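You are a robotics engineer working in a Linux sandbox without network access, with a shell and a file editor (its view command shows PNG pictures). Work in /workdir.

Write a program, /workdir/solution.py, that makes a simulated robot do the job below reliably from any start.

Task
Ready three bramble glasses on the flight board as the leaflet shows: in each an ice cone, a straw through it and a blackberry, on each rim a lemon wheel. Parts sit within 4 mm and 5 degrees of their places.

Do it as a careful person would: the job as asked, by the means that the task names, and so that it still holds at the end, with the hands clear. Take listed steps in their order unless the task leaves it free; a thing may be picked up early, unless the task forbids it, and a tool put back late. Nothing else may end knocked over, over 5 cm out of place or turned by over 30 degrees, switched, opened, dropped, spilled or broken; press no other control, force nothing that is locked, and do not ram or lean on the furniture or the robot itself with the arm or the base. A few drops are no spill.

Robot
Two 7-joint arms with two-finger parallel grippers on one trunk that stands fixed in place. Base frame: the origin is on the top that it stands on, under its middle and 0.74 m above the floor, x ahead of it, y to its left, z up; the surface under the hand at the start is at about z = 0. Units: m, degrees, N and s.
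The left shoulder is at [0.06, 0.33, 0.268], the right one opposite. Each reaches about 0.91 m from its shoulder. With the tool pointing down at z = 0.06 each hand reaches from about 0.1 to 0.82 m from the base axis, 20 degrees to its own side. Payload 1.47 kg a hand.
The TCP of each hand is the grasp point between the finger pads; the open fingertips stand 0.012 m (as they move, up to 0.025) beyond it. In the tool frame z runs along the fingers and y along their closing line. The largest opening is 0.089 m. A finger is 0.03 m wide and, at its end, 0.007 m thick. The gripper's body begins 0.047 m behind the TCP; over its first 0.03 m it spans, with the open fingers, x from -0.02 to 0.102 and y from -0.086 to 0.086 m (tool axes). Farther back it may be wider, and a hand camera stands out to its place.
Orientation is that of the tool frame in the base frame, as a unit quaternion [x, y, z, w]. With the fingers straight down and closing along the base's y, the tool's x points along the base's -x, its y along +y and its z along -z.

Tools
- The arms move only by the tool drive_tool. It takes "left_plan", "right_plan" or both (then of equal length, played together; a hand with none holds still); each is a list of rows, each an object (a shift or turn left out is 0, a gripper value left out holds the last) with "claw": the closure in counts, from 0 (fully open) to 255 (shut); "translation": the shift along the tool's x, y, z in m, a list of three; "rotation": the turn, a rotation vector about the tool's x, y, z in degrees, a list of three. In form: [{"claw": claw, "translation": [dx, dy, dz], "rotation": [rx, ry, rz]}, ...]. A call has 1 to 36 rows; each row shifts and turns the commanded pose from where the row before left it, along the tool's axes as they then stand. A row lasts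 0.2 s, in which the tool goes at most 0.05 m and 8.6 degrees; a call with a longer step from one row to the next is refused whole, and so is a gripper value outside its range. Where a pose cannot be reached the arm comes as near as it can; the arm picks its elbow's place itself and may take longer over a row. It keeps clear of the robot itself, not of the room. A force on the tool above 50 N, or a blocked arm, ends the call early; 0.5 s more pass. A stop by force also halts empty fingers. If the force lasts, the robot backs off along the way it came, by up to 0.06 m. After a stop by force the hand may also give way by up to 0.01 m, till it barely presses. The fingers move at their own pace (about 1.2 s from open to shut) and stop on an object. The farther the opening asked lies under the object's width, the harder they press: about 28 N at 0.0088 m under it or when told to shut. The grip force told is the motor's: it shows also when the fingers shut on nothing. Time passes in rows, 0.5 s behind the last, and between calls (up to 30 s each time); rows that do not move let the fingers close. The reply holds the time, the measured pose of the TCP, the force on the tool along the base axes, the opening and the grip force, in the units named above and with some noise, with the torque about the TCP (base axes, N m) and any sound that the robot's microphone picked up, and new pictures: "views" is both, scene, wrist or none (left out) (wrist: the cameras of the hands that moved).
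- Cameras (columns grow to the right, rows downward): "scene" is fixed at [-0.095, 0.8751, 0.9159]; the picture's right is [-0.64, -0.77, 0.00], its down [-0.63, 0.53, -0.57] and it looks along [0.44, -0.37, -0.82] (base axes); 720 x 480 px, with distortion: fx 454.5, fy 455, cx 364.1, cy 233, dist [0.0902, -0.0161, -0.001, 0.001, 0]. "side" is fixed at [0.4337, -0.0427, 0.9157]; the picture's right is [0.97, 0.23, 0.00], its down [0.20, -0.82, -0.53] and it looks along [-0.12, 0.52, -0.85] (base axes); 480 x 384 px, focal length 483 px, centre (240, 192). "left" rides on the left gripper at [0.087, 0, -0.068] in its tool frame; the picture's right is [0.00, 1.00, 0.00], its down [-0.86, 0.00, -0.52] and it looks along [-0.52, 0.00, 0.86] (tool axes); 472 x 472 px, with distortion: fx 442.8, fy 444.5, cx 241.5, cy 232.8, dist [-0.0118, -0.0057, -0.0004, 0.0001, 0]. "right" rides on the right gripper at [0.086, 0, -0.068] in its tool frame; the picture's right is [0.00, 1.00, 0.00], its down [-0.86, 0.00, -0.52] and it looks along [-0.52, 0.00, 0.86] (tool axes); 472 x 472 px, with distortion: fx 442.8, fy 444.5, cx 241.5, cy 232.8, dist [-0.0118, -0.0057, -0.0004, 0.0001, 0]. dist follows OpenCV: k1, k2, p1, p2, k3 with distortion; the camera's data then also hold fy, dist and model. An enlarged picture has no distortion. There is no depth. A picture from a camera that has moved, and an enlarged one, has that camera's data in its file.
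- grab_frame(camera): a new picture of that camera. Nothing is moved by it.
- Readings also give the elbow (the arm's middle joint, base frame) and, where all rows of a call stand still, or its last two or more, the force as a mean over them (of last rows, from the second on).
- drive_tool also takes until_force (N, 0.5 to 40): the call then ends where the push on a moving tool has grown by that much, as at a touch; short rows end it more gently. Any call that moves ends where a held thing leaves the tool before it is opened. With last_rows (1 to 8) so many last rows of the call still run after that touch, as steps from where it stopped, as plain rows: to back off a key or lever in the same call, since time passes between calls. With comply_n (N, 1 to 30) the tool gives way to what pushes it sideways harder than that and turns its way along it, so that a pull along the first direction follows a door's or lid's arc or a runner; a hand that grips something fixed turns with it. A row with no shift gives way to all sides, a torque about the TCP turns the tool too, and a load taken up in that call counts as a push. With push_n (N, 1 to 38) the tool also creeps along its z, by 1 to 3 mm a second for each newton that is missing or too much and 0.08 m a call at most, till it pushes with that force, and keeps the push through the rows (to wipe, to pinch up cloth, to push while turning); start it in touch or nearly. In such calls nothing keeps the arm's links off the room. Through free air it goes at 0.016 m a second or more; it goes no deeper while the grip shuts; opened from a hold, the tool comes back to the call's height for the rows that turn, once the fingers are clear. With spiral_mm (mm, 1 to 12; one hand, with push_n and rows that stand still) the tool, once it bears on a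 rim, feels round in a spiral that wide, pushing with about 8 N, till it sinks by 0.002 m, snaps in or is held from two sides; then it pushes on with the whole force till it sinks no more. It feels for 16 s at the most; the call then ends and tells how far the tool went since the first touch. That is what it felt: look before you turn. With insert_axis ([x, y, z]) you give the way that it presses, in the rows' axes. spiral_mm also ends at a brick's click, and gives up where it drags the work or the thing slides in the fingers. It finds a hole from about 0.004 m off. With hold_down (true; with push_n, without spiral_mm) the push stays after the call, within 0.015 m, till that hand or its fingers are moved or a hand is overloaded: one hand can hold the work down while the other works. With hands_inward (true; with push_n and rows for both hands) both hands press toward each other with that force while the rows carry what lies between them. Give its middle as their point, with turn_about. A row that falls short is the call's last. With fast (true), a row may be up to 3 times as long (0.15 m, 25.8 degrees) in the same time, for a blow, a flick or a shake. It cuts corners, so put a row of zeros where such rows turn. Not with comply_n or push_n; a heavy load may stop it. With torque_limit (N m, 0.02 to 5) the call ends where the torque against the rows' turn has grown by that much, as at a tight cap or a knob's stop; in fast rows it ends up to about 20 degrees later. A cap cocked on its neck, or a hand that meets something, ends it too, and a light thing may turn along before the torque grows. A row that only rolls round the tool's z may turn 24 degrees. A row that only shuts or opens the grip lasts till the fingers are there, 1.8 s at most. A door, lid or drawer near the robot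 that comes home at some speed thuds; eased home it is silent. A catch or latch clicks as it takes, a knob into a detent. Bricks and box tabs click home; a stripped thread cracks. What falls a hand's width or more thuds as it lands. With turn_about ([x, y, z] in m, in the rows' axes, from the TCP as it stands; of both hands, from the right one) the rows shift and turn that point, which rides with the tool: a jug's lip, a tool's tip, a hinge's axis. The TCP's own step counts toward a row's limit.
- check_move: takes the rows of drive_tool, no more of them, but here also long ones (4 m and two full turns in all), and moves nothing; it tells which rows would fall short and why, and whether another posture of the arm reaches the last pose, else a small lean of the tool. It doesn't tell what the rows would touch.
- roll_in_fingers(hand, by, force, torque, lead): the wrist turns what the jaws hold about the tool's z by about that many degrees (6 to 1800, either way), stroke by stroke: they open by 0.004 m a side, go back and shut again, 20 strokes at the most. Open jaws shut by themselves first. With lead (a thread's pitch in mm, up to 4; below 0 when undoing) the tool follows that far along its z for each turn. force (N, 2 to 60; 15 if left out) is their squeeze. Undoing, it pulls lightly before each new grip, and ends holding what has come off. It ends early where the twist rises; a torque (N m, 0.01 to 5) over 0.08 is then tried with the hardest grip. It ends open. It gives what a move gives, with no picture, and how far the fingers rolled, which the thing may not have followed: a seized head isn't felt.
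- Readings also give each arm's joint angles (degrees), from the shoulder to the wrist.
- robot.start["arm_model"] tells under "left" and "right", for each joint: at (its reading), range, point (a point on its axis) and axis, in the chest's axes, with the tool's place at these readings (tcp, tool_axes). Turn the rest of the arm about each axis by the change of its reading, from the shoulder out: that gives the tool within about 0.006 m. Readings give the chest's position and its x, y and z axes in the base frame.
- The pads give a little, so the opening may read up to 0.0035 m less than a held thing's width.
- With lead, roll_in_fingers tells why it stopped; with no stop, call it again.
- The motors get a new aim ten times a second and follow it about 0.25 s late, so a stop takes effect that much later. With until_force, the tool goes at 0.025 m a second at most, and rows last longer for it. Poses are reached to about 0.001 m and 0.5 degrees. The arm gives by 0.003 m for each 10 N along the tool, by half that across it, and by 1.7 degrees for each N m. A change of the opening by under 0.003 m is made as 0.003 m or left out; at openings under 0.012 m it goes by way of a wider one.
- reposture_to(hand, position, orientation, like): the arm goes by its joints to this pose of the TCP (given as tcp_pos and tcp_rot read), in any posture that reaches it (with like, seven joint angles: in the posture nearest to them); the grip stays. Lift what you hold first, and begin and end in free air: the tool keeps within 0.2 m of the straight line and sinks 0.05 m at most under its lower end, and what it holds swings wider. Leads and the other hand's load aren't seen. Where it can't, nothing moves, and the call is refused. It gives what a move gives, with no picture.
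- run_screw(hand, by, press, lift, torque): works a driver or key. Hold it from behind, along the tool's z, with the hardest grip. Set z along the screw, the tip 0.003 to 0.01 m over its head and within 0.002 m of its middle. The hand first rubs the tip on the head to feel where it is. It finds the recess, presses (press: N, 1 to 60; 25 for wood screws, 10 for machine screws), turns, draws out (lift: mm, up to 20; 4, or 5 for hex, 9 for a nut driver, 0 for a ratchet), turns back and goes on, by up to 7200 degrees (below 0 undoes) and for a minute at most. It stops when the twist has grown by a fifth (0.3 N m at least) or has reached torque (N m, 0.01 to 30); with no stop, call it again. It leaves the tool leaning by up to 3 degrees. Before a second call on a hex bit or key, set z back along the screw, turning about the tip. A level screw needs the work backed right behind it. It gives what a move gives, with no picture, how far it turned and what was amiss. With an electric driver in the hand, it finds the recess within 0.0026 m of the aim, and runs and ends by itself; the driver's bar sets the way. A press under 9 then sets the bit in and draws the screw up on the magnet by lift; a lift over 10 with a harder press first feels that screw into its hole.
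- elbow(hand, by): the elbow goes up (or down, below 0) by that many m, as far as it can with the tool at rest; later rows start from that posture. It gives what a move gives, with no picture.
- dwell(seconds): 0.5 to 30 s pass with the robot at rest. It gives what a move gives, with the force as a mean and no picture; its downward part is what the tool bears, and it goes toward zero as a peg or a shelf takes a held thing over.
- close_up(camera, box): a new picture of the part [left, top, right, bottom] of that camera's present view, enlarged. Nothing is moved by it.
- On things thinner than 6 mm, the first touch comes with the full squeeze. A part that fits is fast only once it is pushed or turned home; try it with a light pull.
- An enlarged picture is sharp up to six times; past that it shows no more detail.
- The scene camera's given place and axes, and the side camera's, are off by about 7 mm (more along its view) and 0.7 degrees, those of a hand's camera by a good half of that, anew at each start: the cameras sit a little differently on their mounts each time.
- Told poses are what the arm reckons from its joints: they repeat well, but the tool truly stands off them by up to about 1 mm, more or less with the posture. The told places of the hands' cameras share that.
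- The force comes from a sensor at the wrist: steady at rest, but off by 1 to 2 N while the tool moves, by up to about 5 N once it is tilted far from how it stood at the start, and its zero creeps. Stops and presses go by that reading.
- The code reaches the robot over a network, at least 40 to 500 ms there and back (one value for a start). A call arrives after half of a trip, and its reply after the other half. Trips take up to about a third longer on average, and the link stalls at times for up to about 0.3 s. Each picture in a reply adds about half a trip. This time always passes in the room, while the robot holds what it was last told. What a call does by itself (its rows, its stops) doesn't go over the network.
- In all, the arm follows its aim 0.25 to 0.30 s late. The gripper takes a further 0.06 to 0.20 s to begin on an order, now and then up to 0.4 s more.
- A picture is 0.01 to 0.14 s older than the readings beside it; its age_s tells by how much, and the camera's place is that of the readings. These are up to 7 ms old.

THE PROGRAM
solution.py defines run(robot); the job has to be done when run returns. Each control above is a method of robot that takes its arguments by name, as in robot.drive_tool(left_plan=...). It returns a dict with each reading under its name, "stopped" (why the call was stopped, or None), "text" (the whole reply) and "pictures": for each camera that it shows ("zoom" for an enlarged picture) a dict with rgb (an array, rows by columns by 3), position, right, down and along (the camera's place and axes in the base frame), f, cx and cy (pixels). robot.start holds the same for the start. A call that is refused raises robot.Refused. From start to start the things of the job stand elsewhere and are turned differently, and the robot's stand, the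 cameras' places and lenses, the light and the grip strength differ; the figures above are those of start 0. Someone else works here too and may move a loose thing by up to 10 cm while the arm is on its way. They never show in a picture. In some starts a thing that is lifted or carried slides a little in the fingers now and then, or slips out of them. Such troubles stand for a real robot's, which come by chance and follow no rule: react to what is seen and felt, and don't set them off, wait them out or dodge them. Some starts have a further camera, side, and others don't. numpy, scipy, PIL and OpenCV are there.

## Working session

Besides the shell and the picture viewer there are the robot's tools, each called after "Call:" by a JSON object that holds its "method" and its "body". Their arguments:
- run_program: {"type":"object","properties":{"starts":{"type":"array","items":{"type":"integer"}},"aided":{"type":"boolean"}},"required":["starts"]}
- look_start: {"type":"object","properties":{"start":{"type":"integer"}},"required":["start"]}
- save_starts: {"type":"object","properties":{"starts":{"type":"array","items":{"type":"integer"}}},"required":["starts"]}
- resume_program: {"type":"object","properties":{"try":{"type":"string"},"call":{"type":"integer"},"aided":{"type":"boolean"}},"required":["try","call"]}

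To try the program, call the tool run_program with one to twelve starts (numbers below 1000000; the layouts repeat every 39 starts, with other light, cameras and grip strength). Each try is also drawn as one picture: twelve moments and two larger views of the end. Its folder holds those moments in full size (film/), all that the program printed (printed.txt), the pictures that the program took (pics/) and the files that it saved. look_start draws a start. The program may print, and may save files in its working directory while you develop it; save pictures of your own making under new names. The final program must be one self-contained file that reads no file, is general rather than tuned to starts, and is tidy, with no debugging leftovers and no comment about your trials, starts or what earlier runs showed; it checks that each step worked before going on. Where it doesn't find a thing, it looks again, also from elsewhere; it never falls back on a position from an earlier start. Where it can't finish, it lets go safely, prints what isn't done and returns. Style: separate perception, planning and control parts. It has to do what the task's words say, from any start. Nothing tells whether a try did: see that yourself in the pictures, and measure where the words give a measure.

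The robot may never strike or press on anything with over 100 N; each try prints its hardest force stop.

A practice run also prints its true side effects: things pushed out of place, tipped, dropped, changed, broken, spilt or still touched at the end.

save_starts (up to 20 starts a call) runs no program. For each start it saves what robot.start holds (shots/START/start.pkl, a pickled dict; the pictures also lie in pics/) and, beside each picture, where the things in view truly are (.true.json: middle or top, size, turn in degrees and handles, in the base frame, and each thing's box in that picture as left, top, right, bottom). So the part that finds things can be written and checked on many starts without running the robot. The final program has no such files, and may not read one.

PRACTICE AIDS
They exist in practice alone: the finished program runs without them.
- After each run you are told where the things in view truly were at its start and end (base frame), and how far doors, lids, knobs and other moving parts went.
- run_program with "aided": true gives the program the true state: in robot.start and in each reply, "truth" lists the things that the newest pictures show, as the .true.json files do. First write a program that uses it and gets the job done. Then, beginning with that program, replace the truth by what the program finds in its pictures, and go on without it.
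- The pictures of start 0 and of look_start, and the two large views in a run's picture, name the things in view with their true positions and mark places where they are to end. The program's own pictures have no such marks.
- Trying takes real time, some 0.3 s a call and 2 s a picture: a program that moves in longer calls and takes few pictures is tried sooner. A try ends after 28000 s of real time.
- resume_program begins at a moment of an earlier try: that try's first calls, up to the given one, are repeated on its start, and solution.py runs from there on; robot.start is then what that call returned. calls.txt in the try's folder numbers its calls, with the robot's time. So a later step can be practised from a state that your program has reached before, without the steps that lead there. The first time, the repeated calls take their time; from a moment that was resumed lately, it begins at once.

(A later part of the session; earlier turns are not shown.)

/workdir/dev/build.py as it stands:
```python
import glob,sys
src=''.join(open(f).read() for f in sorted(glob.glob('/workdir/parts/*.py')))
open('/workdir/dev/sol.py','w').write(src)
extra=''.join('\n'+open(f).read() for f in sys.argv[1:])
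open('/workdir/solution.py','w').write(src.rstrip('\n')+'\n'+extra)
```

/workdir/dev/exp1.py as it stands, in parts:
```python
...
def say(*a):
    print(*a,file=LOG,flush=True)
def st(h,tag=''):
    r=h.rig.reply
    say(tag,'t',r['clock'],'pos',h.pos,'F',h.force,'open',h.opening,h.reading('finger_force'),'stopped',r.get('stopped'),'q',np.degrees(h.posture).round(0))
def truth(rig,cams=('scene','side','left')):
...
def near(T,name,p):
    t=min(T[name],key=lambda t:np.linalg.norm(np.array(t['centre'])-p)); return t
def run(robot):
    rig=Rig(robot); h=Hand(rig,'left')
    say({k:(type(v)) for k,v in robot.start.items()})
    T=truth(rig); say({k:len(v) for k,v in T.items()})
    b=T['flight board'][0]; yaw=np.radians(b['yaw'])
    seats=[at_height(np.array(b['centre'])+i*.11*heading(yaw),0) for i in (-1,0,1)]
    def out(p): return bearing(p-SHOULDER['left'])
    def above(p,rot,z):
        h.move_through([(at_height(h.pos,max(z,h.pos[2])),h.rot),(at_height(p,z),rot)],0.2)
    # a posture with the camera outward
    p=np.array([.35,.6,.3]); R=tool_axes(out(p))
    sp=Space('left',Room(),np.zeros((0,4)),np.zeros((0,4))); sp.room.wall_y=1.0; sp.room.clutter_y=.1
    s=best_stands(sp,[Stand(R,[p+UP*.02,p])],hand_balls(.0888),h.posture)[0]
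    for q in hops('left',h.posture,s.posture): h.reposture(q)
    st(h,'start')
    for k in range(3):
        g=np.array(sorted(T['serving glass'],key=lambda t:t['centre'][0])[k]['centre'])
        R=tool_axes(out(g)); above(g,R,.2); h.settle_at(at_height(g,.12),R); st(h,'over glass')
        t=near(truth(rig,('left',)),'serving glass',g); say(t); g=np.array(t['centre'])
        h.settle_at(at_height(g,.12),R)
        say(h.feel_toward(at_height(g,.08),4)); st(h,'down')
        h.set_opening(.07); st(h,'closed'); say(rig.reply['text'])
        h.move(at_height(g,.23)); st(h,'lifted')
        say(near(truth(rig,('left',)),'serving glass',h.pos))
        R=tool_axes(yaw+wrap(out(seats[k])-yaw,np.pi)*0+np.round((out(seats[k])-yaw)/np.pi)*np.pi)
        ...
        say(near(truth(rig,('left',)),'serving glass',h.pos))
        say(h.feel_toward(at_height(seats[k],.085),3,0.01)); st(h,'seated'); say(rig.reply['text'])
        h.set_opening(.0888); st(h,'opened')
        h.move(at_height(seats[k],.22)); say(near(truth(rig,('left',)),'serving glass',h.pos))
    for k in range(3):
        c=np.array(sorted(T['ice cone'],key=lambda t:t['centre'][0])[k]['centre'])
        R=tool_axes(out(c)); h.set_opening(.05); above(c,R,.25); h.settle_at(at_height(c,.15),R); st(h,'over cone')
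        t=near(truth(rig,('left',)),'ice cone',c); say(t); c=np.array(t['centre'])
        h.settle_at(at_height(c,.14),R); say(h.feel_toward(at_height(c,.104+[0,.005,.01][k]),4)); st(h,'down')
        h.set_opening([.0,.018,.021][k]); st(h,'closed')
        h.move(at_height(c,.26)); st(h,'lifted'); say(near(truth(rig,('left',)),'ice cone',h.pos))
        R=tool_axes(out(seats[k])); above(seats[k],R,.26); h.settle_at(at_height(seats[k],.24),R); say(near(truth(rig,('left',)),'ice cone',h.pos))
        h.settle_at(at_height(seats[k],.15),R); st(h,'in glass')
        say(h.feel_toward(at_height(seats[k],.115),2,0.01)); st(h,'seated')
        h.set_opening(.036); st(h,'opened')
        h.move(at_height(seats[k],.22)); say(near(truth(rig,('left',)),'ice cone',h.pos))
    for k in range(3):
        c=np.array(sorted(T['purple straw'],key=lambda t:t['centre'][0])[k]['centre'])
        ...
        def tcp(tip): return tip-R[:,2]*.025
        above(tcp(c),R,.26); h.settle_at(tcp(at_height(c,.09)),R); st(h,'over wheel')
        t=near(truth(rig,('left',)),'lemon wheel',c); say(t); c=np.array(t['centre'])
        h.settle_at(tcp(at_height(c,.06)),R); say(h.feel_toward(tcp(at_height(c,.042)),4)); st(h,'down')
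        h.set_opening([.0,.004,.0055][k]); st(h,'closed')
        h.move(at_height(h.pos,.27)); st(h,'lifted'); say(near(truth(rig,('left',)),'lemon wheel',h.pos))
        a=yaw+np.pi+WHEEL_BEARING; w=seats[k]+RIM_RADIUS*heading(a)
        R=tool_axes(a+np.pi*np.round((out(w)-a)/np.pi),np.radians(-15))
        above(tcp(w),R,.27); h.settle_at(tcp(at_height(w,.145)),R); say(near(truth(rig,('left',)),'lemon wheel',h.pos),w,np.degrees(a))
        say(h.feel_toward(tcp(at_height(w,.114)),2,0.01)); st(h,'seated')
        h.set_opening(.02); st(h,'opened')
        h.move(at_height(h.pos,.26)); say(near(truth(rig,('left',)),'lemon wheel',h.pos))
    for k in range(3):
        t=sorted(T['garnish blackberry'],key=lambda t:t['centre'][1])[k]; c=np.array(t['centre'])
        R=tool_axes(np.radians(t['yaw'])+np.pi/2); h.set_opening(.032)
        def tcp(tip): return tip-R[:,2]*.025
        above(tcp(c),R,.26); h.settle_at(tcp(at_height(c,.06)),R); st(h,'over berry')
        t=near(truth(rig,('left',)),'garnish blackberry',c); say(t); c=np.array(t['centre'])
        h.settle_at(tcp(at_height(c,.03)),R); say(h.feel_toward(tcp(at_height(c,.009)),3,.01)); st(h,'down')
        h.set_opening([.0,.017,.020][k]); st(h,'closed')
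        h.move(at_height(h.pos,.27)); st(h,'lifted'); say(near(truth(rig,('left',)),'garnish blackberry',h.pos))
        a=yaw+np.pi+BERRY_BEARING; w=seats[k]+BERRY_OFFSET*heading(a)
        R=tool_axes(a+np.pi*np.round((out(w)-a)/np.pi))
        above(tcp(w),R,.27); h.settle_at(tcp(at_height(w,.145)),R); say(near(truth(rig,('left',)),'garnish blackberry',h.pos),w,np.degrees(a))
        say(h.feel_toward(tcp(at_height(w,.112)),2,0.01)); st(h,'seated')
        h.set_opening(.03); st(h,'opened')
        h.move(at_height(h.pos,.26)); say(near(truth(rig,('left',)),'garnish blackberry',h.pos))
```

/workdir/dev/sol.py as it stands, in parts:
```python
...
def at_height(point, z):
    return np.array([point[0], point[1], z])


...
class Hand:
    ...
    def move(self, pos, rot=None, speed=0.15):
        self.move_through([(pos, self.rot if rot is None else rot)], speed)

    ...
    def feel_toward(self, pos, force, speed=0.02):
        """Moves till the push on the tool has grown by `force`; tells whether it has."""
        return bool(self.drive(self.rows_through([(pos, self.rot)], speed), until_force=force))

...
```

```bash
cd /workdir && cut -c1-330 runs/010_start0/log.txt | sed -e "s/'size.*'yaw'/yaw/; s/'box.*//; s/'name': //" 
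```

```text
{'stopped': <class 'NoneType'>, 'text': <class 'str'>, 'clock': <class 'float'>, 'left_tcp_pos': <class 'list'>, 'left_tcp_rot': <class 'list'>, 'left_wrist_force': <class 'list'>, 'left_moment': <class 'list'>, 'left_opening': <class 'float'>, 'left_finger_force': <class 'float'>, 'left_joint angles': <class 'list'>, 'left_elbo
{'flight board': 1, 'serving glass': 3, 'ice cone': 3, 'purple straw': 3, 'garnish blackberry': 3, 'lemon wheel': 3}
start t 4.1 pos [0.35   0.6005 0.3197] F [0.2 0.2 0. ] open 0.0888 0.1 stopped None q [-42. -16.  -1. 119.  -0.  78.   0.]
over glass t 10.2 pos [0.1925 0.8435 0.1205] F [-0.2  0.2  0. ] open 0.0888 0.1 stopped None q [-61.  19. -16. 112.   7.  50.  -4.]
{'serving glass', 'centre': [0.193, 0.843, 0.048], yaw: 82.0, 'tilt': 0, 'foot_top_z': [0.0, 0.096]}
False
down t 15.6 pos [0.1936 0.843  0.0804] F [0.1 0.3 0.2] open 0.0888 0.1 stopped None q [-61.  23. -15. 114.   8.  44.  -5.]
closed t 16.8 pos [0.1931 0.8431 0.0808] F [-1.7  0.   1.5] open 0.0808 27.6 stopped None q [-61.  23. -15. 114.   8.  44.  -5.]
clock: 16.8
left_tcp_pos: [0.1931, 0.8431, 0.0808]
left_tcp_rot: [0.789, 0.614, 0.001, -0.001]
left_wrist_force: [-1.7, 0.0, 1.5]
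left_mean force: [-1.16, 0.21, 0.96]
left_moment: [0.0, 0.07, -0.01]
left_opening: 0.0808
left_finger_force: 27.6
left_joint angles: [-61.4, 23.0, -15.0, 113.5, 8.3, 44.4, -5.3]
left_elbow: [0.125, 0.4781, 0.518]
right_tcp_pos: [0.3883, 0.0489, 0.3376]
right_tcp_rot: [0.0, 1.0, 0.0, 0.0]
right_wrist_force: [-0.1, -0.1, 0.0]
right_mean force: [-0.06, 0.02, 0.04]
right_moment: [0.02, -0.01, 0.0]
right_opening: 0.0888
right_finger_force: 0.0
right_joint angles: [44.3, 4.5, 5.1, 93.6, -0.4, 81.9, -130.6]
right_elbow: [0.111, -0.274, 0.556]
left joints allow a turn about the tool's z of: [210.0, -210.0]
chest position: [-0.0, -0.0001, 0.2683]
chest axes: [[1.0, 0.0, 0.0], [0.0, 1.0, 0.0], [0.0, 0.0, 1.0]]
lifted t 18.6 pos [0.1931 0.844  0.2299] F [ 0.3  0.2 -3.2] open 0.0808 27.9 stopped None q [-60.  12. -18. 102.   4.  66.  -3.]
{'serving glass', 'centre': [0.193, 0.843, 0.197], yaw: 82.0, 'tilt': 0, 'foot_top_z': [0.149, 0.245]}
over seat t 26.6 pos [0.2983 0.4978 0.1102] F [ 0.4  0.  -3.4] open 0.0808 28.1 stopped None q [-32. -24.  -4. 162.  -2.  43. -80.]
{'serving glass', 'centre': [0.298, 0.498, 0.077], yaw: -40.0, 'tilt': 0, 'foot_top_z': [0.029, 0.126]}
True
seated t 29.7 pos [0.2979 0.4974 0.092 ] F [ 0.   0.3 -2.6] open 0.0808 28.0 stopped stopped in row 12 (left hand): the force on the tool changed by as much as was asked; the commanded pose now lies on the row's line, as far along as the tool got q [-32. -21.  -4. 163.  -2.  39. -80.]
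clock: 29.7
left_tcp_pos: [0.2979, 0.4974, 0.092]
left_tcp_rot: [0.918, -0.397, -0.003, 0.002]
left_wrist_force: [0.0, 0.3, -2.6]
left_moment: [-0.03, -0.01, 0.01]
left_opening: 0.0808
left_finger_force: 28.0
left_joint angles: [-31.5, -21.2, -3.9, 162.9, -2.5, 38.6, -80.0]
left_elbow: [0.009, 0.303, 0.56]
right_tcp_pos: [0.3884, 0.0489, 0.3376]
right_tcp_rot: [0.0, 1.0, 0.0, 0.0]
right_wrist_force: [0.0, 0.1, -0.1]
right_moment: [-0.01, -0.01, 0.0]
right_opening: 0.0888
right_finger_force: 0.1
right_joint angles: [44.3, 4.5, 5.1, 93.6, -0.4, 81.9, -130.6]
right_elbow: [0.111, -0.274, 0.556]
left joints allow a turn about the tool's z of: [140.0, -300.0]
chest position: [-0.0, -0.0001, 0.2683]
chest axes: [[1.0, 0.0, 0.0], [0.0, 1.0, 0.0], [0.0, 0.0, 1.0]]
stopped in row 12 (left hand): the force on the tool changed by as much as was asked; the commanded pose now lies on the row's line, as far along as the tool got
opened t 30.7 pos [0.298  0.4975 0.0922] F [0.1 0.4 0. ] open 0.0888 0.0 stopped None q [-32. -21.  -4. 163.  -2.  39. -80.]
{'serving glass', 'centre': [0.297, 0.497, 0.059], yaw: -40.0, 'tilt': 0, 'foot_top_z': [0.011, 0.107]}
over glass t 40.0 pos [0.328  0.8058 0.1207] F [0.1 0.4 0. ] open 0.0888 0.0 stopped None q [-51.  22. -11. 108.   5.  51.  -3.]
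{'serving glass', 'centre': [0.328, 0.805, 0.048], yaw: -157.0, 'tilt': 0, 'foot_top_z': [0.0, 0.096]}
False
down t 45.5 pos [0.3277 0.8048 0.0792] F [0.1 0.2 0.2] open 0.0888 0.1 stopped None q [-51.  25. -10. 110.   6.  46.  -4.]
closed t 46.7 pos [0.3272 0.8048 0.0806] F [-1.5  0.6  1.6] open 0.0803 27.7 stopped None q [-51.  25. -11. 110.   6.  46.  -4.]
clock: 46.7
left_tcp_pos: [0.3272, 0.8048, 0.0806]
left_tcp_rot: [0.863, 0.504, -0.002, -0.003]
left_wrist_force: [-1.5, 0.6, 1.6]
left_mean force: [-0.45, 0.66, 0.74]
left_moment: [-0.08, 0.03, 0.0]
left_opening: 0.0803
left_finger_force: 27.7
left_joint angles: [-50.8, 25.2, -10.6, 109.7, 5.7, 45.7, -3.8]
left_elbow: [0.1611, 0.4689, 0.5109]
right_tcp_pos: [0.3883, 0.0489, 0.3376]
right_tcp_rot: [0.0, 1.0, 0.0, 0.0]
right_wrist_force: [-0.2, 0.1, -0.1]
right_mean force: [-0.11, 0.11, -0.04]
right_moment: [-0.02, -0.04, 0.0]
right_opening: 0.0888
right_finger_force: 0.0
right_joint angles: [44.3, 4.5, 5.1, 93.6, -0.4, 81.9, -130.6]
right_elbow: [0.111, -0.274, 0.556]
left joints allow a turn about the tool's z of: [210.0, -210.0]
chest position: [-0.0, -0.0001, 0.2683]
chest axes: [[1.0, 0.0, 0.0], [0.0, 1.0, 0.0], [0.0, 0.0, 1.0]]
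lifted t 48.5 pos [0.3281 0.8051 0.229 ] F [-0.1  0.3 -3.1] open 0.0803 27.4 stopped None q [-49.  15. -12.  98.   3.  67.  -2.]
{'serving glass', 'centre': [0.329, 0.806, 0.197], yaw: -157.0, 'tilt': 0, 'foot_top_z': [0.148, 0.245]}
over seat t 55.4 pos [0.2228 0.5777 0.1099] F [ 0.   0.2 -3.3] open 0.0803 27.8 stopped None q [-53. -23.  -4. 161.  -2.  42.  78.]
{'serving glass', 'centre': [0.223, 0.578, 0.078], yaw: -85.0, 'tilt': 0, 'foot_top_z': [0.029, 0.126]}
True
seated t 58.6 pos [0.223  0.5781 0.0917] F [-0.2  0.1 -2.6] open 0.0803 28.1 stopped stopped in row 13 (left hand): the force on the tool changed by as much as was asked; the commanded pose now lies on the row's line, as far along as the tool got q [-53. -20.  -4. 162.  -2.  38.  78.]
clock: 58.6
left_tcp_pos: [0.223, 0.5781, 0.0917]
left_tcp_rot: [0.396, 0.918, -0.002, 0.001]
left_wrist_force: [-0.2, 0.1, -2.6]
left_moment: [-0.08, -0.01, 0.01]
left_opening: 0.0803
left_finger_force: 28.1
left_joint angles: [-52.7, -19.9, -4.5, 161.9, -2.3, 38.0, 78.2]
left_elbow: [0.0259, 0.292, 0.5611]
right_tcp_pos: [0.3884, 0.0489, 0.3376]
right_tcp_rot: [0.0, 1.0, 0.0, 0.0]
right_wrist_force: [-0.1, 0.1, 0.0]
right_moment: [-0.02, -0.02, 0.0]
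right_opening: 0.0888
right_finger_force: 0.1
right_joint angles: [44.3, 4.5, 5.1, 93.6, -0.4, 81.9, -130.6]
right_elbow: [0.111, -0.274, 0.556]
left joints allow a turn about the tool's z of: [300.0, -140.0]
chest position: [-0.0, -0.0001, 0.2683]
chest axes: [[1.0, 0.0, 0.0], [0.0, 1.0, 0.0], [0.0, 0.0, 1.0]]
stopped in row 13 (left hand): the force on the tool changed by as much as was asked; the commanded pose now lies on the row's line, as far along as the tool got
opened t 59.6 pos [0.223  0.5783 0.0918] F [-0.1  0.  -0.3] open 0.0888 0.1 stopped None q [-53. -20.  -4. 162.  -2.  38.  78.]
{'serving glass', 'centre': [0.223, 0.579, 0.059], yaw: -84.0, 'tilt': 0, 'foot_top_z': [0.011, 0.107]}
over glass t 68.3 pos [0.4654 0.7783 0.1197] F [0.1 0.1 0. ] open 0.0888 0.0 stopped None q [-45.  32.  -4.  91.   2.  57.  -1.]
{'serving glass', 'centre': [0.465, 0.779, 0.048], yaw: 56.0, 'tilt': 0, 'foot_top_z': [0.0, 0.096]}
False
down t 73.6 pos [0.464  0.7788 0.08  ] F [0.1 0.  0.2] open 0.0888 0.1 stopped None q [-45.  35.  -4.  93.   3.  52.  -2.]
closed t 74.8 pos [0.4641 0.7789 0.0805] F [0.7 0.  0.8] open 0.0803 27.4 stopped None q [-45.  35.  -4.  93.   3.  52.  -2.]
clock: 74.8
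left_tcp_pos: [0.4641, 0.7789, 0.0805]
left_tcp_rot: [0.914, 0.407, 0.002, 0.002]
left_wrist_force: [0.7, 0.0, 0.8]
left_mean force: [0.12, 0.04, 0.49]
left_moment: [-0.04, 0.01, -0.03]
left_opening: 0.0803
left_finger_force: 27.4
left_joint angles: [-45.1, 35.0, -3.6, 93.3, 3.0, 51.7, -1.9]
left_elbow: [0.206, 0.482, 0.4779]
right_tcp_pos: [0.3883, 0.0489, 0.3376]
right_tcp_rot: [0.0, 1.0, 0.0, 0.0]
right_wrist_force: [0.1, 0.1, -0.1]
right_mean force: [0.07, 0.1, -0.03]
right_moment: [-0.02, 0.02, 0.0]
right_opening: 0.0888
right_finger_force: 0.1
right_joint angles: [44.2, 4.5, 5.1, 93.6, -0.4, 81.9, -130.6]
right_elbow: [0.111, -0.274, 0.556]
left joints allow a turn about the tool's z of: [200.0, -200.0]
chest position: [-0.0, -0.0001, 0.2683]
chest axes: [[1.0, 0.0, 0.0], [0.0, 1.0, 0.0], [0.0, 0.0, 1.0]]
lifted t 76.6 pos [0.4653 0.779  0.2297] F [-0.1  0.2 -3.2] open 0.0795 26.4 stopped None q [-44.  27.  -5.  81.   2.  72.  -2.]
{'serving glass', 'centre': [0.465, 0.779, 0.197], yaw: 59.0, 'tilt': 0, 'foot_top_z': [0.148, 0.245]}
over seat t 83.7 pos [0.147  0.6585 0.1102] F [ 0.1  0.4 -3.5] open 0.08 27.4 stopped None q [-59. -15. -17. 153.  -6.  41.  63.]
{'serving glass', 'centre': [0.147, 0.659, 0.073], yaw: 144.0, 'tilt': 0, 'foot_top_z': [0.024, 0.121]}
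True
seated t 86.3 pos [0.1479 0.6576 0.0969] F [ 0.2  0.2 -2.2] open 0.08 26.8 stopped stopped in row 10 (left hand): the force on the tool changed by as much as was asked; the commanded pose now lies on the row's line, as far along as the tool got q [-59. -13. -17. 154.  -6.  38.  62.]
clock: 86.3
left_tcp_pos: [0.1479, 0.6576, 0.0969]
left_tcp_rot: [0.397, 0.918, 0.003, 0.002]
left_wrist_force: [0.2, 0.2, -2.2]
left_moment: [-0.03, 0.01, 0.01]
left_opening: 0.08
left_finger_force: 26.8
left_joint angles: [-58.8, -12.6, -16.9, 154.0, -5.6, 37.9, 62.3]
left_elbow: [0.039, 0.3249, 0.565]
right_tcp_pos: [0.3884, 0.0489, 0.3376]
right_tcp_rot: [0.0, 1.0, 0.0, 0.0]
right_wrist_force: [0.2, 0.2, -0.1]
right_moment: [-0.02, 0.03, 0.0]
right_opening: 0.0888
right_finger_force: 0.1
right_joint angles: [44.2, 4.5, 5.1, 93.6, -0.4, 81.9, -130.6]
right_elbow: [0.111, -0.274, 0.556]
left joints allow a turn about the tool's z of: [280.0, -120.0]
chest position: [-0.0, -0.0001, 0.2683]
chest axes: [[1.0, 0.0, 0.0], [0.0, 1.0, -0.0001], [0.0, 0.0001, 1.0]]
stopped in row 10 (left hand): the force on the tool changed by as much as was asked; the commanded pose now lies on the row's line, as far along as the tool got
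opened t 87.5 pos [0.1479 0.6576 0.0969] F [0.1 0.1 0.4] open 0.0888 0.1 stopped None q [-59. -13. -17. 154.  -6.  38.  62.]
{'serving glass', 'centre': [0.147, 0.658, 0.059], yaw: 144.0, 'tilt': 0, 'foot_top_z': [0.011, 0.107]}
over cone t 99.5 pos [0.2809 0.2932 0.1503] F [0.2 0.  0. ] open 0.0499 0.2 stopped None q [  2. -50.   7. 169.   7.  61.  -6.]
{'ice cone', 'centre': [0.28, 0.293, 0.054], yaw: -88.0, 'tilt': 0, 'foot_top_z': [0.004, 0.104]}
False
down t 104.8 pos [0.2797 0.293  0.1037] F [-0.2  0.3  0. ] open 0.0499 0.0 stopped None q [  3. -43.   8. 174.   7.  49.  -5.]
closed t 106.2 pos [0.2797 0.293  0.1037] F [-0.1  0.3  0.2] open 0.0301 27.4 stopped None q [  3. -43.   8. 174.   7.  49.  -5.]
lifted t 108.2 pos [0.2794 0.2939 0.2597] F [ 0.   0.1 -0.7] open 0.0301 27.8 stopped None q [  1. -54.   6. 152.   5.  81.  -6.]
{'ice cone', 'centre': [0.28, 0.294, 0.21], yaw: -88.0, 'tilt': 0, 'foot_top_z': [0.16, 0.26]}
{'ice cone', 'centre': [0.299, 0.498, 0.19], yaw: -44.0, 'tilt': 0, 'foot_top_z': [0.14, 0.241]}
in glass t 116.6 pos [0.2985 0.4975 0.1497] F [ 0.5  0.2 -0.8] open 0.0301 27.9 stopped None q [-23. -31. -12. 158.  -8.  52.   6.]
True
seated t 120.4 pos [0.2986 0.4979 0.1253] F [0.  0.  0.3] open 0.0301 28.0 stopped stopped in row 16 (left hand): the force on the tool changed by as much as was asked; the commanded pose now lies on the row's line, as far along as the tool got q [-23. -27. -13. 160.  -8.  46.   6.]
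opened t 121.6 pos [0.2979 0.4971 0.1251] F [-0.1  0.   0. ] open 0.0365 0.1 stopped None q [-23. -28. -13. 161.  -8.  47.   6.]
{'ice cone', 'centre': [0.299, 0.498, 0.076], yaw: -43.0, 'tilt': 0, 'foot_top_z': [0.026, 0.126]}
over cone t 130.4 pos [0.3705 0.2946 0.1499] F [0.2 0.  0.2] open 0.0504 0.0 stopped None q [  0. -25.   6. 155.   4.  50.  -3.]
{'ice cone', 'centre': [0.37, 0.295, 0.054], yaw: -18.0, 'tilt': 0, 'foot_top_z': [0.004, 0.104]}
False
down t 135.3 pos [0.3693 0.2949 0.1089] F [ 0.1 -0.1  0. ] open 0.0504 0.1 stopped None q [  0. -20.   7. 158.   3.  42.  -2.]
closed t 136.7 pos [0.3694 0.2948 0.1089] F [ 0.   0.  -0.1] open 0.028 25.3 stopped None q [  0. -20.   7. 158.   4.  42.  -2.]
lifted t 138.7 pos [0.37   0.2948 0.2607] F [-0.1 -0.1 -1. ] open 0.028 25.6 stopped None q [  0. -33.   5. 141.   3.  72.  -2.]
{'ice cone', 'centre': [0.371, 0.295, 0.206], yaw: -18.0, 'tilt': 0, 'foot_top_z': [0.156, 0.256]}
{'ice cone', 'centre': [0.224, 0.579, 0.185], yaw: 44.0, 'tilt': 0, 'foot_top_z': [0.135, 0.235]}
in glass t 147.6 pos [0.2234 0.5781 0.1513] F [-0.1  0.  -0.9] open 0.028 25.7 stopped None q [-34. -31. -23. 157. -15.  53.  12.]
True
seated t 150.9 pos [0.224  0.5782 0.1303] F [-0.1  0.   0.3] open 0.028 25.5 stopped stopped in row 13 (left hand): the force on the tool changed by as much as was asked; the commanded pose now lies on the row's line, as far along as the tool got q [-34. -29. -24. 159. -15.  48.  12.]
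opened t 152.6 pos [0.2233 0.5774 0.1305] F [-0.2  0.1  0.3] open 0.0355 0.1 stopped None q [-34. -29. -24. 159. -15.  48.  12.]
{'ice cone', 'centre': [0.224, 0.578, 0.076], yaw: 44.0, 'tilt': 0, 'foot_top_z': [0.026, 0.126]}
over cone t 161.9 pos [0.4597 0.2981 0.1497] F [-0.2  0.2  0. ] open 0.0504 0.1 stopped None q [ -1.  -7.   5. 138.   1.  48.  -1.]
{'ice cone', 'centre': [0.46, 0.298, 0.054], yaw: 52.0, 'tilt': 0, 'foot_top_z': [0.004, 0.104]}
False
down t 166.6 pos [0.4603 0.2985 0.1135] F [0.  0.5 0.3] open 0.0504 0.1 stopped None q [ -1.  -3.   5. 141.   0.  42.  -0.]
closed t 168.5 pos [0.4603 0.2985 0.1135] F [-0.2 -0.1  0.4] open 0.0269 16.6 stopped None q [ -1.  -3.   5. 141.   0.  42.  -0.]
```

View /workdir/runs/010_start0/film.png

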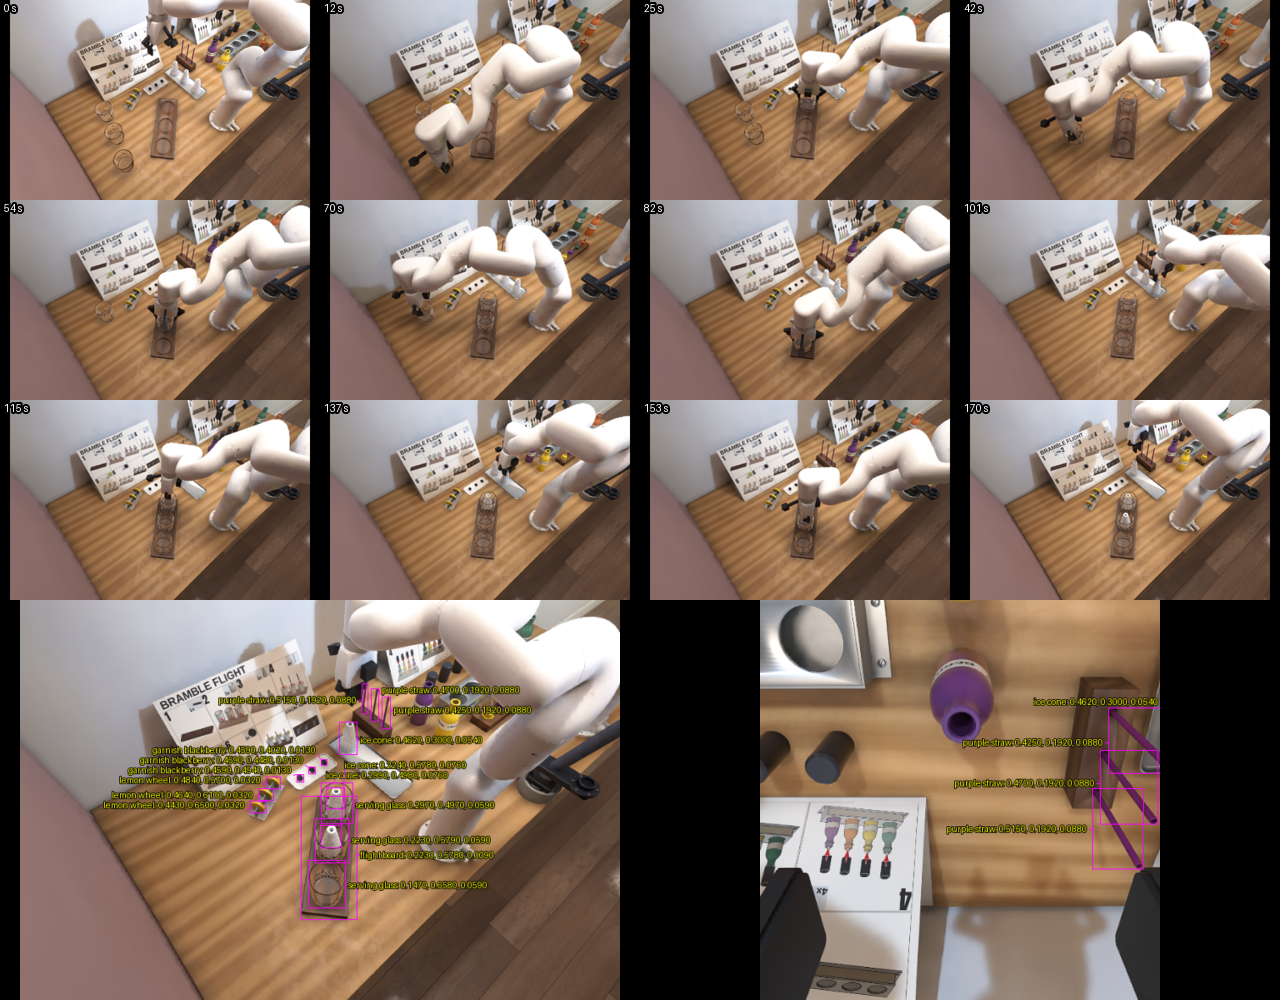

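```bash
cd /workdir && tail -22 runs/010_start0/calls.txt | cut -c1-150
python - <<'EOF'
import re
s=open('/workdir/dev/exp1.py').read()
a=s.index("    # a posture with the camera outward"); b=s.index("    for k in range(3):\n        c=np.array(sorted(T['ice cone']")
s=s[:a]+s[b:]
s=s.replace("""    for k in range(3):
        c=np.array(sorted(T['ice cone']""","""    for k in [2]:
        c=np.array(sorted(T['ice cone']""")
s=s.replace(".104+[0,.005,.01][k]",".104").replace("[.0,.018,.021][k]","0")
s=s.replace("    say({k:(type(v)) for k,v in robot.start.items()})\n","")
s=s.replace("'stopped',r.get('stopped'),'q',np.degrees(h.posture).round(0))","(r.get('stopped') or '')[:70])")
s=s.replace("np.linalg.norm(np.array(t['centre'])-p)); return t","np.linalg.norm(np.array(t['centre'])-p)); return {k:t[k] for k in ('centre','yaw','tilt')}")
s=s.replace("say(h.feel_toward(tcp(at_height(w,.114)),2,0.01))","say(h.feel_toward(tcp(at_height(w,.111)),2,0.01))").replace("at_height(w,.112)","at_height(w,.109)")
open('/workdir/dev/exp2.py','w').write(s)
EOF
python dev/build.py dev/exp2.py
```

```text
108 143.3 s drive_tool
109 144.1 s drive_tool
110 144.2 s grab_frame
111 146.0 s drive_tool
112 146.8 s drive_tool
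113 147.6 s drive_tool
114 150.9 s drive_tool
115 152.6 s drive_tool
116 154.0 s drive_tool
117 154.1 s grab_frame
118 155.3 s drive_tool
119 158.4 s drive_tool
120 160.2 s drive_tool
121 161.1 s drive_tool
122 161.9 s drive_tool
123 161.9 s grab_frame
124 162.8 s drive_tool
125 163.6 s drive_tool
126 164.4 s drive_tool
127 166.6 s drive_tool
128 168.5 s drive_tool
129 169.8 s drive_tool
```

Call:
{"method": "resume_program", "body": {"try": "runs/010_start0", "call": 117, "aided": true}}

```text
start 0: the program crashed; ended at 170 s after 15 calls; force stops 0; side effects: none; picture: runs/011_start0/film.png
truly, at the start (base frame, m): flight board middle [0.223, 0.578, 0.009], turned 133.0 degrees; serving glass middle [0.193, 0.843, 0.048], turned 82.0 degrees; ice cone middle [0.28, 0.293, 0.054], turned -88.0 degrees; purple straw middle [0.425, 0.192, 0.088], turned -90.0 degrees; garnish blackberry middle [0.459, 0.494, 0.013], turned -10.0 degrees; lemon wheel middle [0.443, 0.65, 0.032], turned 27.0 degrees; serving glass middle [0.465, 0.779, 0.048], turned 56.0 degrees; ice cone middle [0.37, 0.295, 0.054], turned -18.0 degrees; purple straw middle [0.47, 0.192, 0.088], turned -90.0 degrees; garnish blackberry middle [0.459, 0.448, 0.013], turned -1.0 degrees; lemon wheel middle [0.464, 0.61, 0.032], turned 27.0 degrees; serving glass middle [0.328, 0.805, 0.048], turned -157.0 degrees; ice cone middle [0.46, 0.298, 0.054], turned 52.0 degrees; purple straw middle [0.515, 0.192, 0.088], turned -90.0 degrees; garnish blackberry middle [0.459, 0.402, 0.013], turned 8.0 degrees; lemon wheel middle [0.484, 0.57, 0.032], turned 27.0 degrees
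truly, at the end (base frame, m): flight board middle [0.223, 0.578, 0.009], turned 133.0 degrees; serving glass middle [0.297, 0.497, 0.059], turned -40.0 degrees; ice cone middle [0.299, 0.498, 0.076], turned -43.0 degrees; purple straw middle [0.425, 0.192, 0.088], turned -90.0 degrees; garnish blackberry middle [0.459, 0.494, 0.013], turned -10.0 degrees; lemon wheel middle [0.443, 0.65, 0.032], turned 27.0 degrees; serving glass middle [0.147, 0.658, 0.059], turned 144.0 degrees; ice cone middle [0.224, 0.578, 0.076], turned 44.0 degrees; purple straw middle [0.47, 0.192, 0.088], turned -90.0 degrees; garnish blackberry middle [0.459, 0.448, 0.013], turned -1.0 degrees; lemon wheel middle [0.464, 0.61, 0.032], turned 27.0 degrees; serving glass middle [0.223, 0.579, 0.059], turned -84.0 degrees; ice cone middle [0.471, 0.299, 0.054], turned 50.0 degrees; purple straw middle [0.515, 0.192, 0.088], turned -90.0 degrees; garnish blackberry middle [0.459, 0.402, 0.013], turned 8.0 degrees; lemon wheel middle [0.484, 0.57, 0.032], turned 27.0 degrees
Traceback (most recent call last):
  File "solution.py", line 566, in run
    h.move(at_height(c,.26)); st(h,'lifted'); say(near(truth(rig,('left',)),'ice cone',h.pos))
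    ~~~~~~^^^^^^^^^^^^^^^^^^
  File "solution.py", line 507, in move
    self.move_through([(pos, self.rot if rot is None else rot)], speed)
    ~~~~~~~~~~~~~~~~~^^^^^^^^^^^^^^^^^^^^^^^^^^^^^^^^^^^^^^^^^^^^^^^^^^
  File "solution.py", line 504, in move_through
    raise Setback(f"the {self.side} hand was stopped: {stopped}")
<run_path>.Setback: the left hand was stopped: stopped in row 5 (left hand): the held thing left the tool; the commanded pose is now the measured one
```

```bash
cd /workdir && cat runs/011_start0/log.txt; cat runs/011_start0/calls.txt | tail -4; python - <<'EOF'
s=open('/workdir/dev/exp2.py').read()
s=s.replace("""    for k in [2]:
        c=np.array(sorted(T['ice cone']""","""    st(h,'now'); say(robot.start['text'][-300:]); h.move(at_height(h.pos,.25))
    for k in [2]:
        c=np.array(sorted(T['ice cone']""")
open('/workdir/dev/exp2.py','w').write(s)
EOF
python dev/build.py dev/exp2.py
```

```text
{'flight board': 1, 'serving glass': 3, 'ice cone': 3, 'purple straw': 3, 'garnish blackberry': 3, 'lemon wheel': 3}
over cone t 162.1 pos [0.4605 0.2975 0.1494] F [0.1 0.3 0.1] open 0.0504 0.0 
{'centre': [0.46, 0.298, 0.054], 'yaw': 52.0, 'tilt': 0}
False
down t 167.2 pos [0.4599 0.2982 0.1042] F [-0.2  0.4  0.4] open 0.0504 0.0 
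closed t 168.6 pos [0.4599 0.2982 0.1042] F [0.  0.3 0.4] open 0.0304 28.1 
129 164.6 s drive_tool
130 167.2 s drive_tool
131 168.6 s drive_tool
132 170.0 s drive_tool
```

Call:
{"method": "resume_program", "body": {"try": "runs/010_start0", "call": 129, "aided": true}}

```text
start 0: the program ran to its end; ended at 494 s after 230 calls; force stops 0; side effects: fl straw0 broken; fl straw1 broken; fl berry2 broken; picture: runs/012_start0/film.png
truly, at the start (base frame, m): flight board middle [0.223, 0.578, 0.009], turned 133.0 degrees; serving glass middle [0.193, 0.843, 0.048], turned 82.0 degrees; ice cone middle [0.28, 0.293, 0.054], turned -88.0 degrees; purple straw middle [0.425, 0.192, 0.088], turned -90.0 degrees; garnish blackberry middle [0.459, 0.494, 0.013], turned -10.0 degrees; lemon wheel middle [0.443, 0.65, 0.032], turned 27.0 degrees; serving glass middle [0.465, 0.779, 0.048], turned 56.0 degrees; ice cone middle [0.37, 0.295, 0.054], turned -18.0 degrees; purple straw middle [0.47, 0.192, 0.088], turned -90.0 degrees; garnish blackberry middle [0.459, 0.448, 0.013], turned -1.0 degrees; lemon wheel middle [0.464, 0.61, 0.032], turned 27.0 degrees; serving glass middle [0.328, 0.805, 0.048], turned -157.0 degrees; ice cone middle [0.46, 0.298, 0.054], turned 52.0 degrees; purple straw middle [0.515, 0.192, 0.088], turned -90.0 degrees; garnish blackberry middle [0.459, 0.402, 0.013], turned 8.0 degrees; lemon wheel middle [0.484, 0.57, 0.032], turned 27.0 degrees
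truly, at the end (base frame, m): flight board middle [0.223, 0.578, 0.009], turned 133.0 degrees; serving glass middle [0.297, 0.497, 0.059], turned -40.0 degrees; ice cone middle [0.299, 0.498, 0.076], turned -43.0 degrees; purple straw middle [0.298, 0.498, 0.106], turned -54.0 degrees; garnish blackberry middle [0.124, 0.646, 0.071], turned -69.0 degrees; serving glass middle [0.148, 0.658, 0.059], turned 144.0 degrees; ice cone middle [0.224, 0.577, 0.076], turned 44.0 degrees; purple straw middle [0.223, 0.577, 0.106], turned -26.0 degrees; garnish blackberry middle [0.196, 0.573, 0.082], turned -74.0 degrees; serving glass middle [0.223, 0.579, 0.059], turned -84.0 degrees; ice cone middle [0.149, 0.66, 0.076], turned 130.0 degrees; purple straw middle [0.15, 0.66, 0.106], turned -16.0 degrees; lemon wheel middle [0.186, 0.649, 0.105], turned -11.0 degrees; purple house bottle middle [0.4, 0.045, 0.075], turned -65.0 degrees; yellow house bottle middle [0.3, 0.045, 0.075], turned -95.0 degrees; dust cover middle [0.48, -0.098, 0.032], turned -90.0 degrees
```

```bash
cd /workdir && cat runs/012_start0/log.txt
```

```text
{'flight board': 1, 'serving glass': 3, 'ice cone': 3, 'purple straw': 3, 'garnish blackberry': 3, 'lemon wheel': 3}
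now t 170.3 pos [0.4594 0.2974 0.2607] F [ 0.   0.4 -0.4] open 0.0203 0.1 
1, -0.274, 0.556]
left joints allow a turn about the tool's z of: [180.0, -180.0]
chest position: [-0.0, -0.0001, 0.2683]
chest axes: [[1.0, 0.0, 0.0], [0.0, 1.0, 0.0], [0.0, 0.0, 1.0]]
heard: thud
stopped in row 6 (left hand): the held thing left the tool; the commanded pose is now the measured one
over cone t 177.6 pos [0.4453 0.2969 0.1492] F [-0.3 -0.2  0.2] open 0.0504 0.0 
{'centre': [0.445, 0.297, 0.054], 'yaw': 51.0, 'tilt': 0}
False
down t 182.9 pos [0.4441 0.2963 0.1042] F [0.1 0.2 0.5] open 0.0504 0.0 
closed t 184.3 pos [0.4444 0.2964 0.1045] F [0.5 0.2 0.6] open 0.0301 27.6 
lifted t 186.3 pos [0.4448 0.2972 0.2597] F [ 0.   0.4 -0.9] open 0.0301 28.6 
{'centre': [0.446, 0.297, 0.209], 'yaw': 50.0, 'tilt': 0}
{'centre': [0.148, 0.659, 0.189], 'yaw': 130.0, 'tilt': 0}
in glass t 196.1 pos [0.1479 0.6592 0.1496] F [-0.2  0.4 -0.4] open 0.0301 27.7 
True
seated t 199.7 pos [0.1478 0.6591 0.1263] F [-0.3  0.7  0.5] open 0.0301 27.7 stopped in row 15 (left hand): the force on the tool changed by as muc
opened t 200.7 pos [0.1478 0.6591 0.1262] F [0.1 0.3 0.2] open 0.036 0.0 
{'centre': [0.148, 0.66, 0.076], 'yaw': 130.0, 'tilt': 0}
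over straw t 210.3 pos [0.4244 0.1923 0.2098] F [0.  0.1 0.4] open 0.0301 0.1 
{'centre': [0.425, 0.192, 0.088], 'yaw': -90.0, 'tilt': 0}
False
down t 215.6 pos [0.4248 0.1925 0.1623] F [-0.2  0.1  0.2] open 0.0301 0.1 
closed t 217.0 pos [0.4248 0.1925 0.1622] F [-0.3  0.1  0.4] open 0.0029 24.4 
lifted t 219.2 pos [0.425  0.1913 0.3707] F [-0.5  0.6  0.2] open 0.0029 24.8 
{'centre': [0.425, 0.191, 0.297], 'yaw': -90.0, 'tilt': 0}
{'centre': [0.299, 0.499, 0.221], 'yaw': -55.0, 'tilt': 0}
True
seated t 232.6 pos [0.2984 0.498  0.1793] F [0.1 0.5 0.7] open 0.0029 24.8 stopped in row 32 (left hand): the force on the tool changed by as muc
opened t 233.8 pos [0.2984 0.498  0.1793] F [ 0.  -0.2  0.2] open 0.02 0.0 
{'centre': [0.297, 0.499, 0.106], 'yaw': -55.0, 'tilt': 1}
over straw t 243.7 pos [0.4705 0.1917 0.2096] F [-0.1  0.1  0.5] open 0.0301 0.1 
{'centre': [0.47, 0.192, 0.088], 'yaw': -90.0, 'tilt': 0}
False
down t 249.0 pos [0.4695 0.1917 0.1635] F [-0.1  0.5  0.4] open 0.0301 0.1 
closed t 250.8 pos [0.4695 0.1917 0.1635] F [0.  0.  0.2] open 0.0035 25.3 
lifted t 253.0 pos [0.4705 0.1925 0.3698] F [-0.2  0.5  0. ] open 0.0029 24.4 
{'centre': [0.471, 0.193, 0.295], 'yaw': -90.0, 'tilt': 0}
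{'centre': [0.223, 0.578, 0.22], 'yaw': -33.0, 'tilt': 1}
True
seated t 266.9 pos [0.2239 0.5779 0.1808] F [-0.2  0.2  0.7] open 0.0029 24.7 stopped in row 32 (left hand): the force on the tool changed by as muc
opened t 268.1 pos [0.2239 0.5779 0.1807] F [-0.1  0.1  0.1] open 0.02 0.1 
{'centre': [0.222, 0.577, 0.106], 'yaw': -31.0, 'tilt': 0}
over straw t 278.8 pos [0.5147 0.1915 0.2104] F [0.  0.2 0.4] open 0.0301 0.1 
{'centre': [0.515, 0.192, 0.088], 'yaw': -90.0, 'tilt': 0}
False
down t 284.1 pos [0.5148 0.1925 0.1629] F [-0.4  0.1  0.1] open 0.0301 0.1 
closed t 285.3 pos [0.5148 0.1925 0.1628] F [-0.2  0.   0. ] open 0.0056 5.0 
lifted t 287.5 pos [0.5146 0.1918 0.3701] F [-0.2  0.2 -0.1] open 0.0056 5.4 
{'centre': [0.515, 0.192, 0.295], 'yaw': -90.0, 'tilt': 0}
{'centre': [0.148, 0.66, 0.221], 'yaw': -15.0, 'tilt': 1}
True
seated t 301.9 pos [0.149  0.6608 0.1798] F [-0.1  0.4 -0.2] open 0.0056 5.5 stopped in row 32 (left hand): the force on the tool changed by as muc
opened t 303.2 pos [0.149  0.6609 0.1798] F [-0.4  0.4 -0.1] open 0.02 0.0 
{'centre': [0.15, 0.66, 0.106], 'yaw': -16.0, 'tilt': 0}
over wheel t 313.9 pos [0.4369 0.647  0.1147] F [-0.1  0.3  0. ] open 0.0248 0.1 
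{'centre': [0.443, 0.65, 0.032], 'yaw': 27.0, 'tilt': 0}
False
down t 318.5 pos [0.438  0.6477 0.0658] F [-0.2  0.5  0.3] open 0.0248 0.1 
closed t 319.9 pos [0.4373 0.6469 0.0657] F [-0.2  0.2  0.2] open 0.0048 26.6 
lifted t 322.3 pos [0.4387 0.6475 0.2703] F [-0.2  0.4  0.3] open 0.0048 26.9 
{'centre': [0.445, 0.651, 0.237], 'yaw': 27.0, 'tilt': 0}
{'centre': [0.338, 0.489, 0.135], 'yaw': -13.0, 'tilt': 0} [0.3367 0.4889 0.    ] 347.4
True
seated t 330.5 pos [0.3304 0.4905 0.1577] F [-1.   0.7  0.2] open 0.0048 26.0 stopped in row 8 (left hand): the force on the tool changed by as much
opened t 331.7 pos [0.3304 0.4905 0.1577] F [-0.1  0.5  0.1] open 0.02 0.0 
{'centre': [0.336, 0.489, 0.105], 'yaw': -8.0, 'tilt': 3}
over wheel t 340.7 pos [0.4579 0.6071 0.1145] F [-0.3  0.2  0. ] open 0.0248 0.0 
{'centre': [0.464, 0.61, 0.032], 'yaw': 27.0, 'tilt': 0}
False
down t 345.4 pos [0.4589 0.6073 0.0655] F [-0.7  0.4  0.2] open 0.0248 0.1 
closed t 346.8 pos [0.4588 0.6073 0.0654] F [-0.5  0.7  0.2] open 0.0067 6.6 
lifted t 349.2 pos [0.4585 0.6081 0.2706] F [-0.1  0.7  0.3] open 0.0067 7.0 
{'centre': [0.464, 0.61, 0.237], 'yaw': 27.0, 'tilt': 0}
{'centre': [0.261, 0.569, 0.136], 'yaw': -13.0, 'tilt': 0} [0.2616 0.5694 0.    ] 347.4
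True
seated t 359.3 pos [0.2546 0.5709 0.1384] F [-1.1 -0.1  1.2] open 0.0067 7.0 stopped in row 18 (left hand): the force on the tool changed by as muc
opened t 360.5 pos [0.2546 0.5709 0.1383] F [-0.5  0.   0.5] open 0.0195 0.0 
{'centre': [0.26, 0.57, 0.105], 'yaw': -13.0, 'tilt': 3}
over wheel t 371.5 pos [0.478  0.5677 0.1139] F [-0.5  0.4  0.3] open 0.0256 0.1 
{'centre': [0.484, 0.57, 0.032], 'yaw': 27.0, 'tilt': 0}
False
down t 376.2 pos [0.4778 0.5674 0.0668] F [-0.2  0.4  0.4] open 0.0253 0.1 
closed t 377.4 pos [0.4779 0.5674 0.0667] F [-0.3  0.3  0.1] open 0.0067 4.7 
lifted t 379.8 pos [0.4789 0.5671 0.2694] F [-0.6  0.5  0.7] open 0.0067 4.1 
{'centre': [0.485, 0.57, 0.232], 'yaw': 26.0, 'tilt': 0}
{'centre': [0.187, 0.65, 0.131], 'yaw': -13.0, 'tilt': 0} [0.1866 0.6498 0.    ] 347.4
True
seated t 388.1 pos [0.1801 0.6511 0.1596] F [-0.9  0.3  0.2] open 0.0067 5.1 stopped in row 7 (left hand): the force on the tool changed by as much
opened t 389.3 pos [0.1801 0.6512 0.1609] F [-0.3  0.3  0. ] open 0.0195 0.0 
{'centre': [0.186, 0.649, 0.105], 'yaw': -11.0, 'tilt': 3}
over berry t 402.0 pos [0.4587 0.4023 0.0852] F [-0.5  0.3  0.1] open 0.0317 0.0 
{'centre': [0.459, 0.402, 0.013], 'yaw': 8.0, 'tilt': 0}
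False
down t 407.9 pos [0.4592 0.4018 0.0342] F [0.1 0.7 0.6] open 0.0317 0.0 
closed t 409.3 pos [0.4591 0.4018 0.0343] F [0.  0.6 0.9] open 0.0099 27.4 
lifted t 412.5 pos [0.4608 0.4015 0.2695] F [-0.3  0.5  0.5] open 0.0099 27.9 
{'centre': [0.461, 0.402, 0.248], 'yaw': 8.0, 'tilt': 0}
{'centre': [0.272, 0.491, 0.149], 'yaw': -75.0, 'tilt': 0} [0.2719 0.4908 0.    ] 554.5
True
seated t 424.0 pos [0.272  0.491  0.1393] F [-0.7  0.7  0.9] open 0.0099 27.3 stopped in row 19 (left hand): the force on the tool changed by as muc
opened t 425.2 pos [0.2721 0.4911 0.1393] F [-0.5  0.9  0.4] open 0.0301 0.0 
{'centre': [0.271, 0.493, 0.076], 'yaw': -75.0, 'tilt': 29}
over berry t 436.4 pos [0.4588 0.4478 0.0851] F [-0.4  0.8  0.6] open 0.0328 0.0 
{'centre': [0.459, 0.448, 0.013], 'yaw': -1.0, 'tilt': 0}
False
down t 442.3 pos [0.458  0.4481 0.034 ] F [-0.4  0.3  0.8] open 0.0328 0.1 
closed t 443.5 pos [0.458  0.4481 0.034 ] F [-0.3  0.4  0.7] open 0.0189 4.2 
lifted t 446.7 pos [0.4596 0.447  0.2696] F [-0.7  0.7  0.5] open 0.0189 3.6 
{'centre': [0.46, 0.447, 0.248], 'yaw': -1.0, 'tilt': 0}
{'centre': [0.196, 0.571, 0.149], 'yaw': -75.0, 'tilt': 1} [0.1969 0.5712 0.    ] 554.5
True
seated t 458.1 pos [0.1969 0.5719 0.1392] F [-0.7  0.6  1.2] open 0.0189 4.7 stopped in row 19 (left hand): the force on the tool changed by as muc
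opened t 459.3 pos [0.197  0.5718 0.1393] F [-0.2  0.6  1.1] open 0.0296 0.0 
{'centre': [0.196, 0.573, 0.082], 'yaw': -74.0, 'tilt': 31}
over berry t 469.6 pos [0.4589 0.4939 0.0848] F [-0.3  0.3  0.1] open 0.0323 0.1 
{'centre': [0.464, 0.464, 0.013], 'yaw': -11.0, 'tilt': 0}
False
down t 475.7 pos [0.4645 0.4644 0.0339] F [-0.7  0.3  1.1] open 0.0323 0.2 
closed t 476.9 pos [0.4645 0.4644 0.034 ] F [0.  0.3 1. ] open 0.0208 2.9 
lifted t 479.4 pos [0.4638 0.4642 0.2702] F [-0.2  0.3  0.3] open 0.0208 3.1 
{'centre': [0.464, 0.464, 0.249], 'yaw': -10.0, 'tilt': 0}
{'centre': [0.122, 0.652, 0.149], 'yaw': -75.0, 'tilt': 1} [0.1218 0.6517 0.    ] 554.5
True
seated t 490.6 pos [0.1223 0.6525 0.1388] F [-0.2  0.7  0.9] open 0.0208 3.2 stopped in row 19 (left hand): the force on the tool changed by as muc
opened t 491.6 pos [0.1214 0.6516 0.1387] F [-0.1  0.5  0.6] open 0.0296 0.2 
{'centre': [0.124, 0.646, 0.071], 'yaw': -69.0, 'tilt': 33}
```

```bash
cd /workdir && python -c "
import cv2,numpy as np
ims=[cv2.resize(cv2.imread('shots/%d/pics/000_scene.png'%s),(480,320),interpolation=cv2.INTER_AREA) for s in [1,2,3,4,5,6,7,10,19,21,26,35]]
cv2.imwrite('dev/v.jpg',np.vstack([np.hstack(ims[i:i+3]) for i in range(0,12,3)]))
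"
```

```text
(no output)
```

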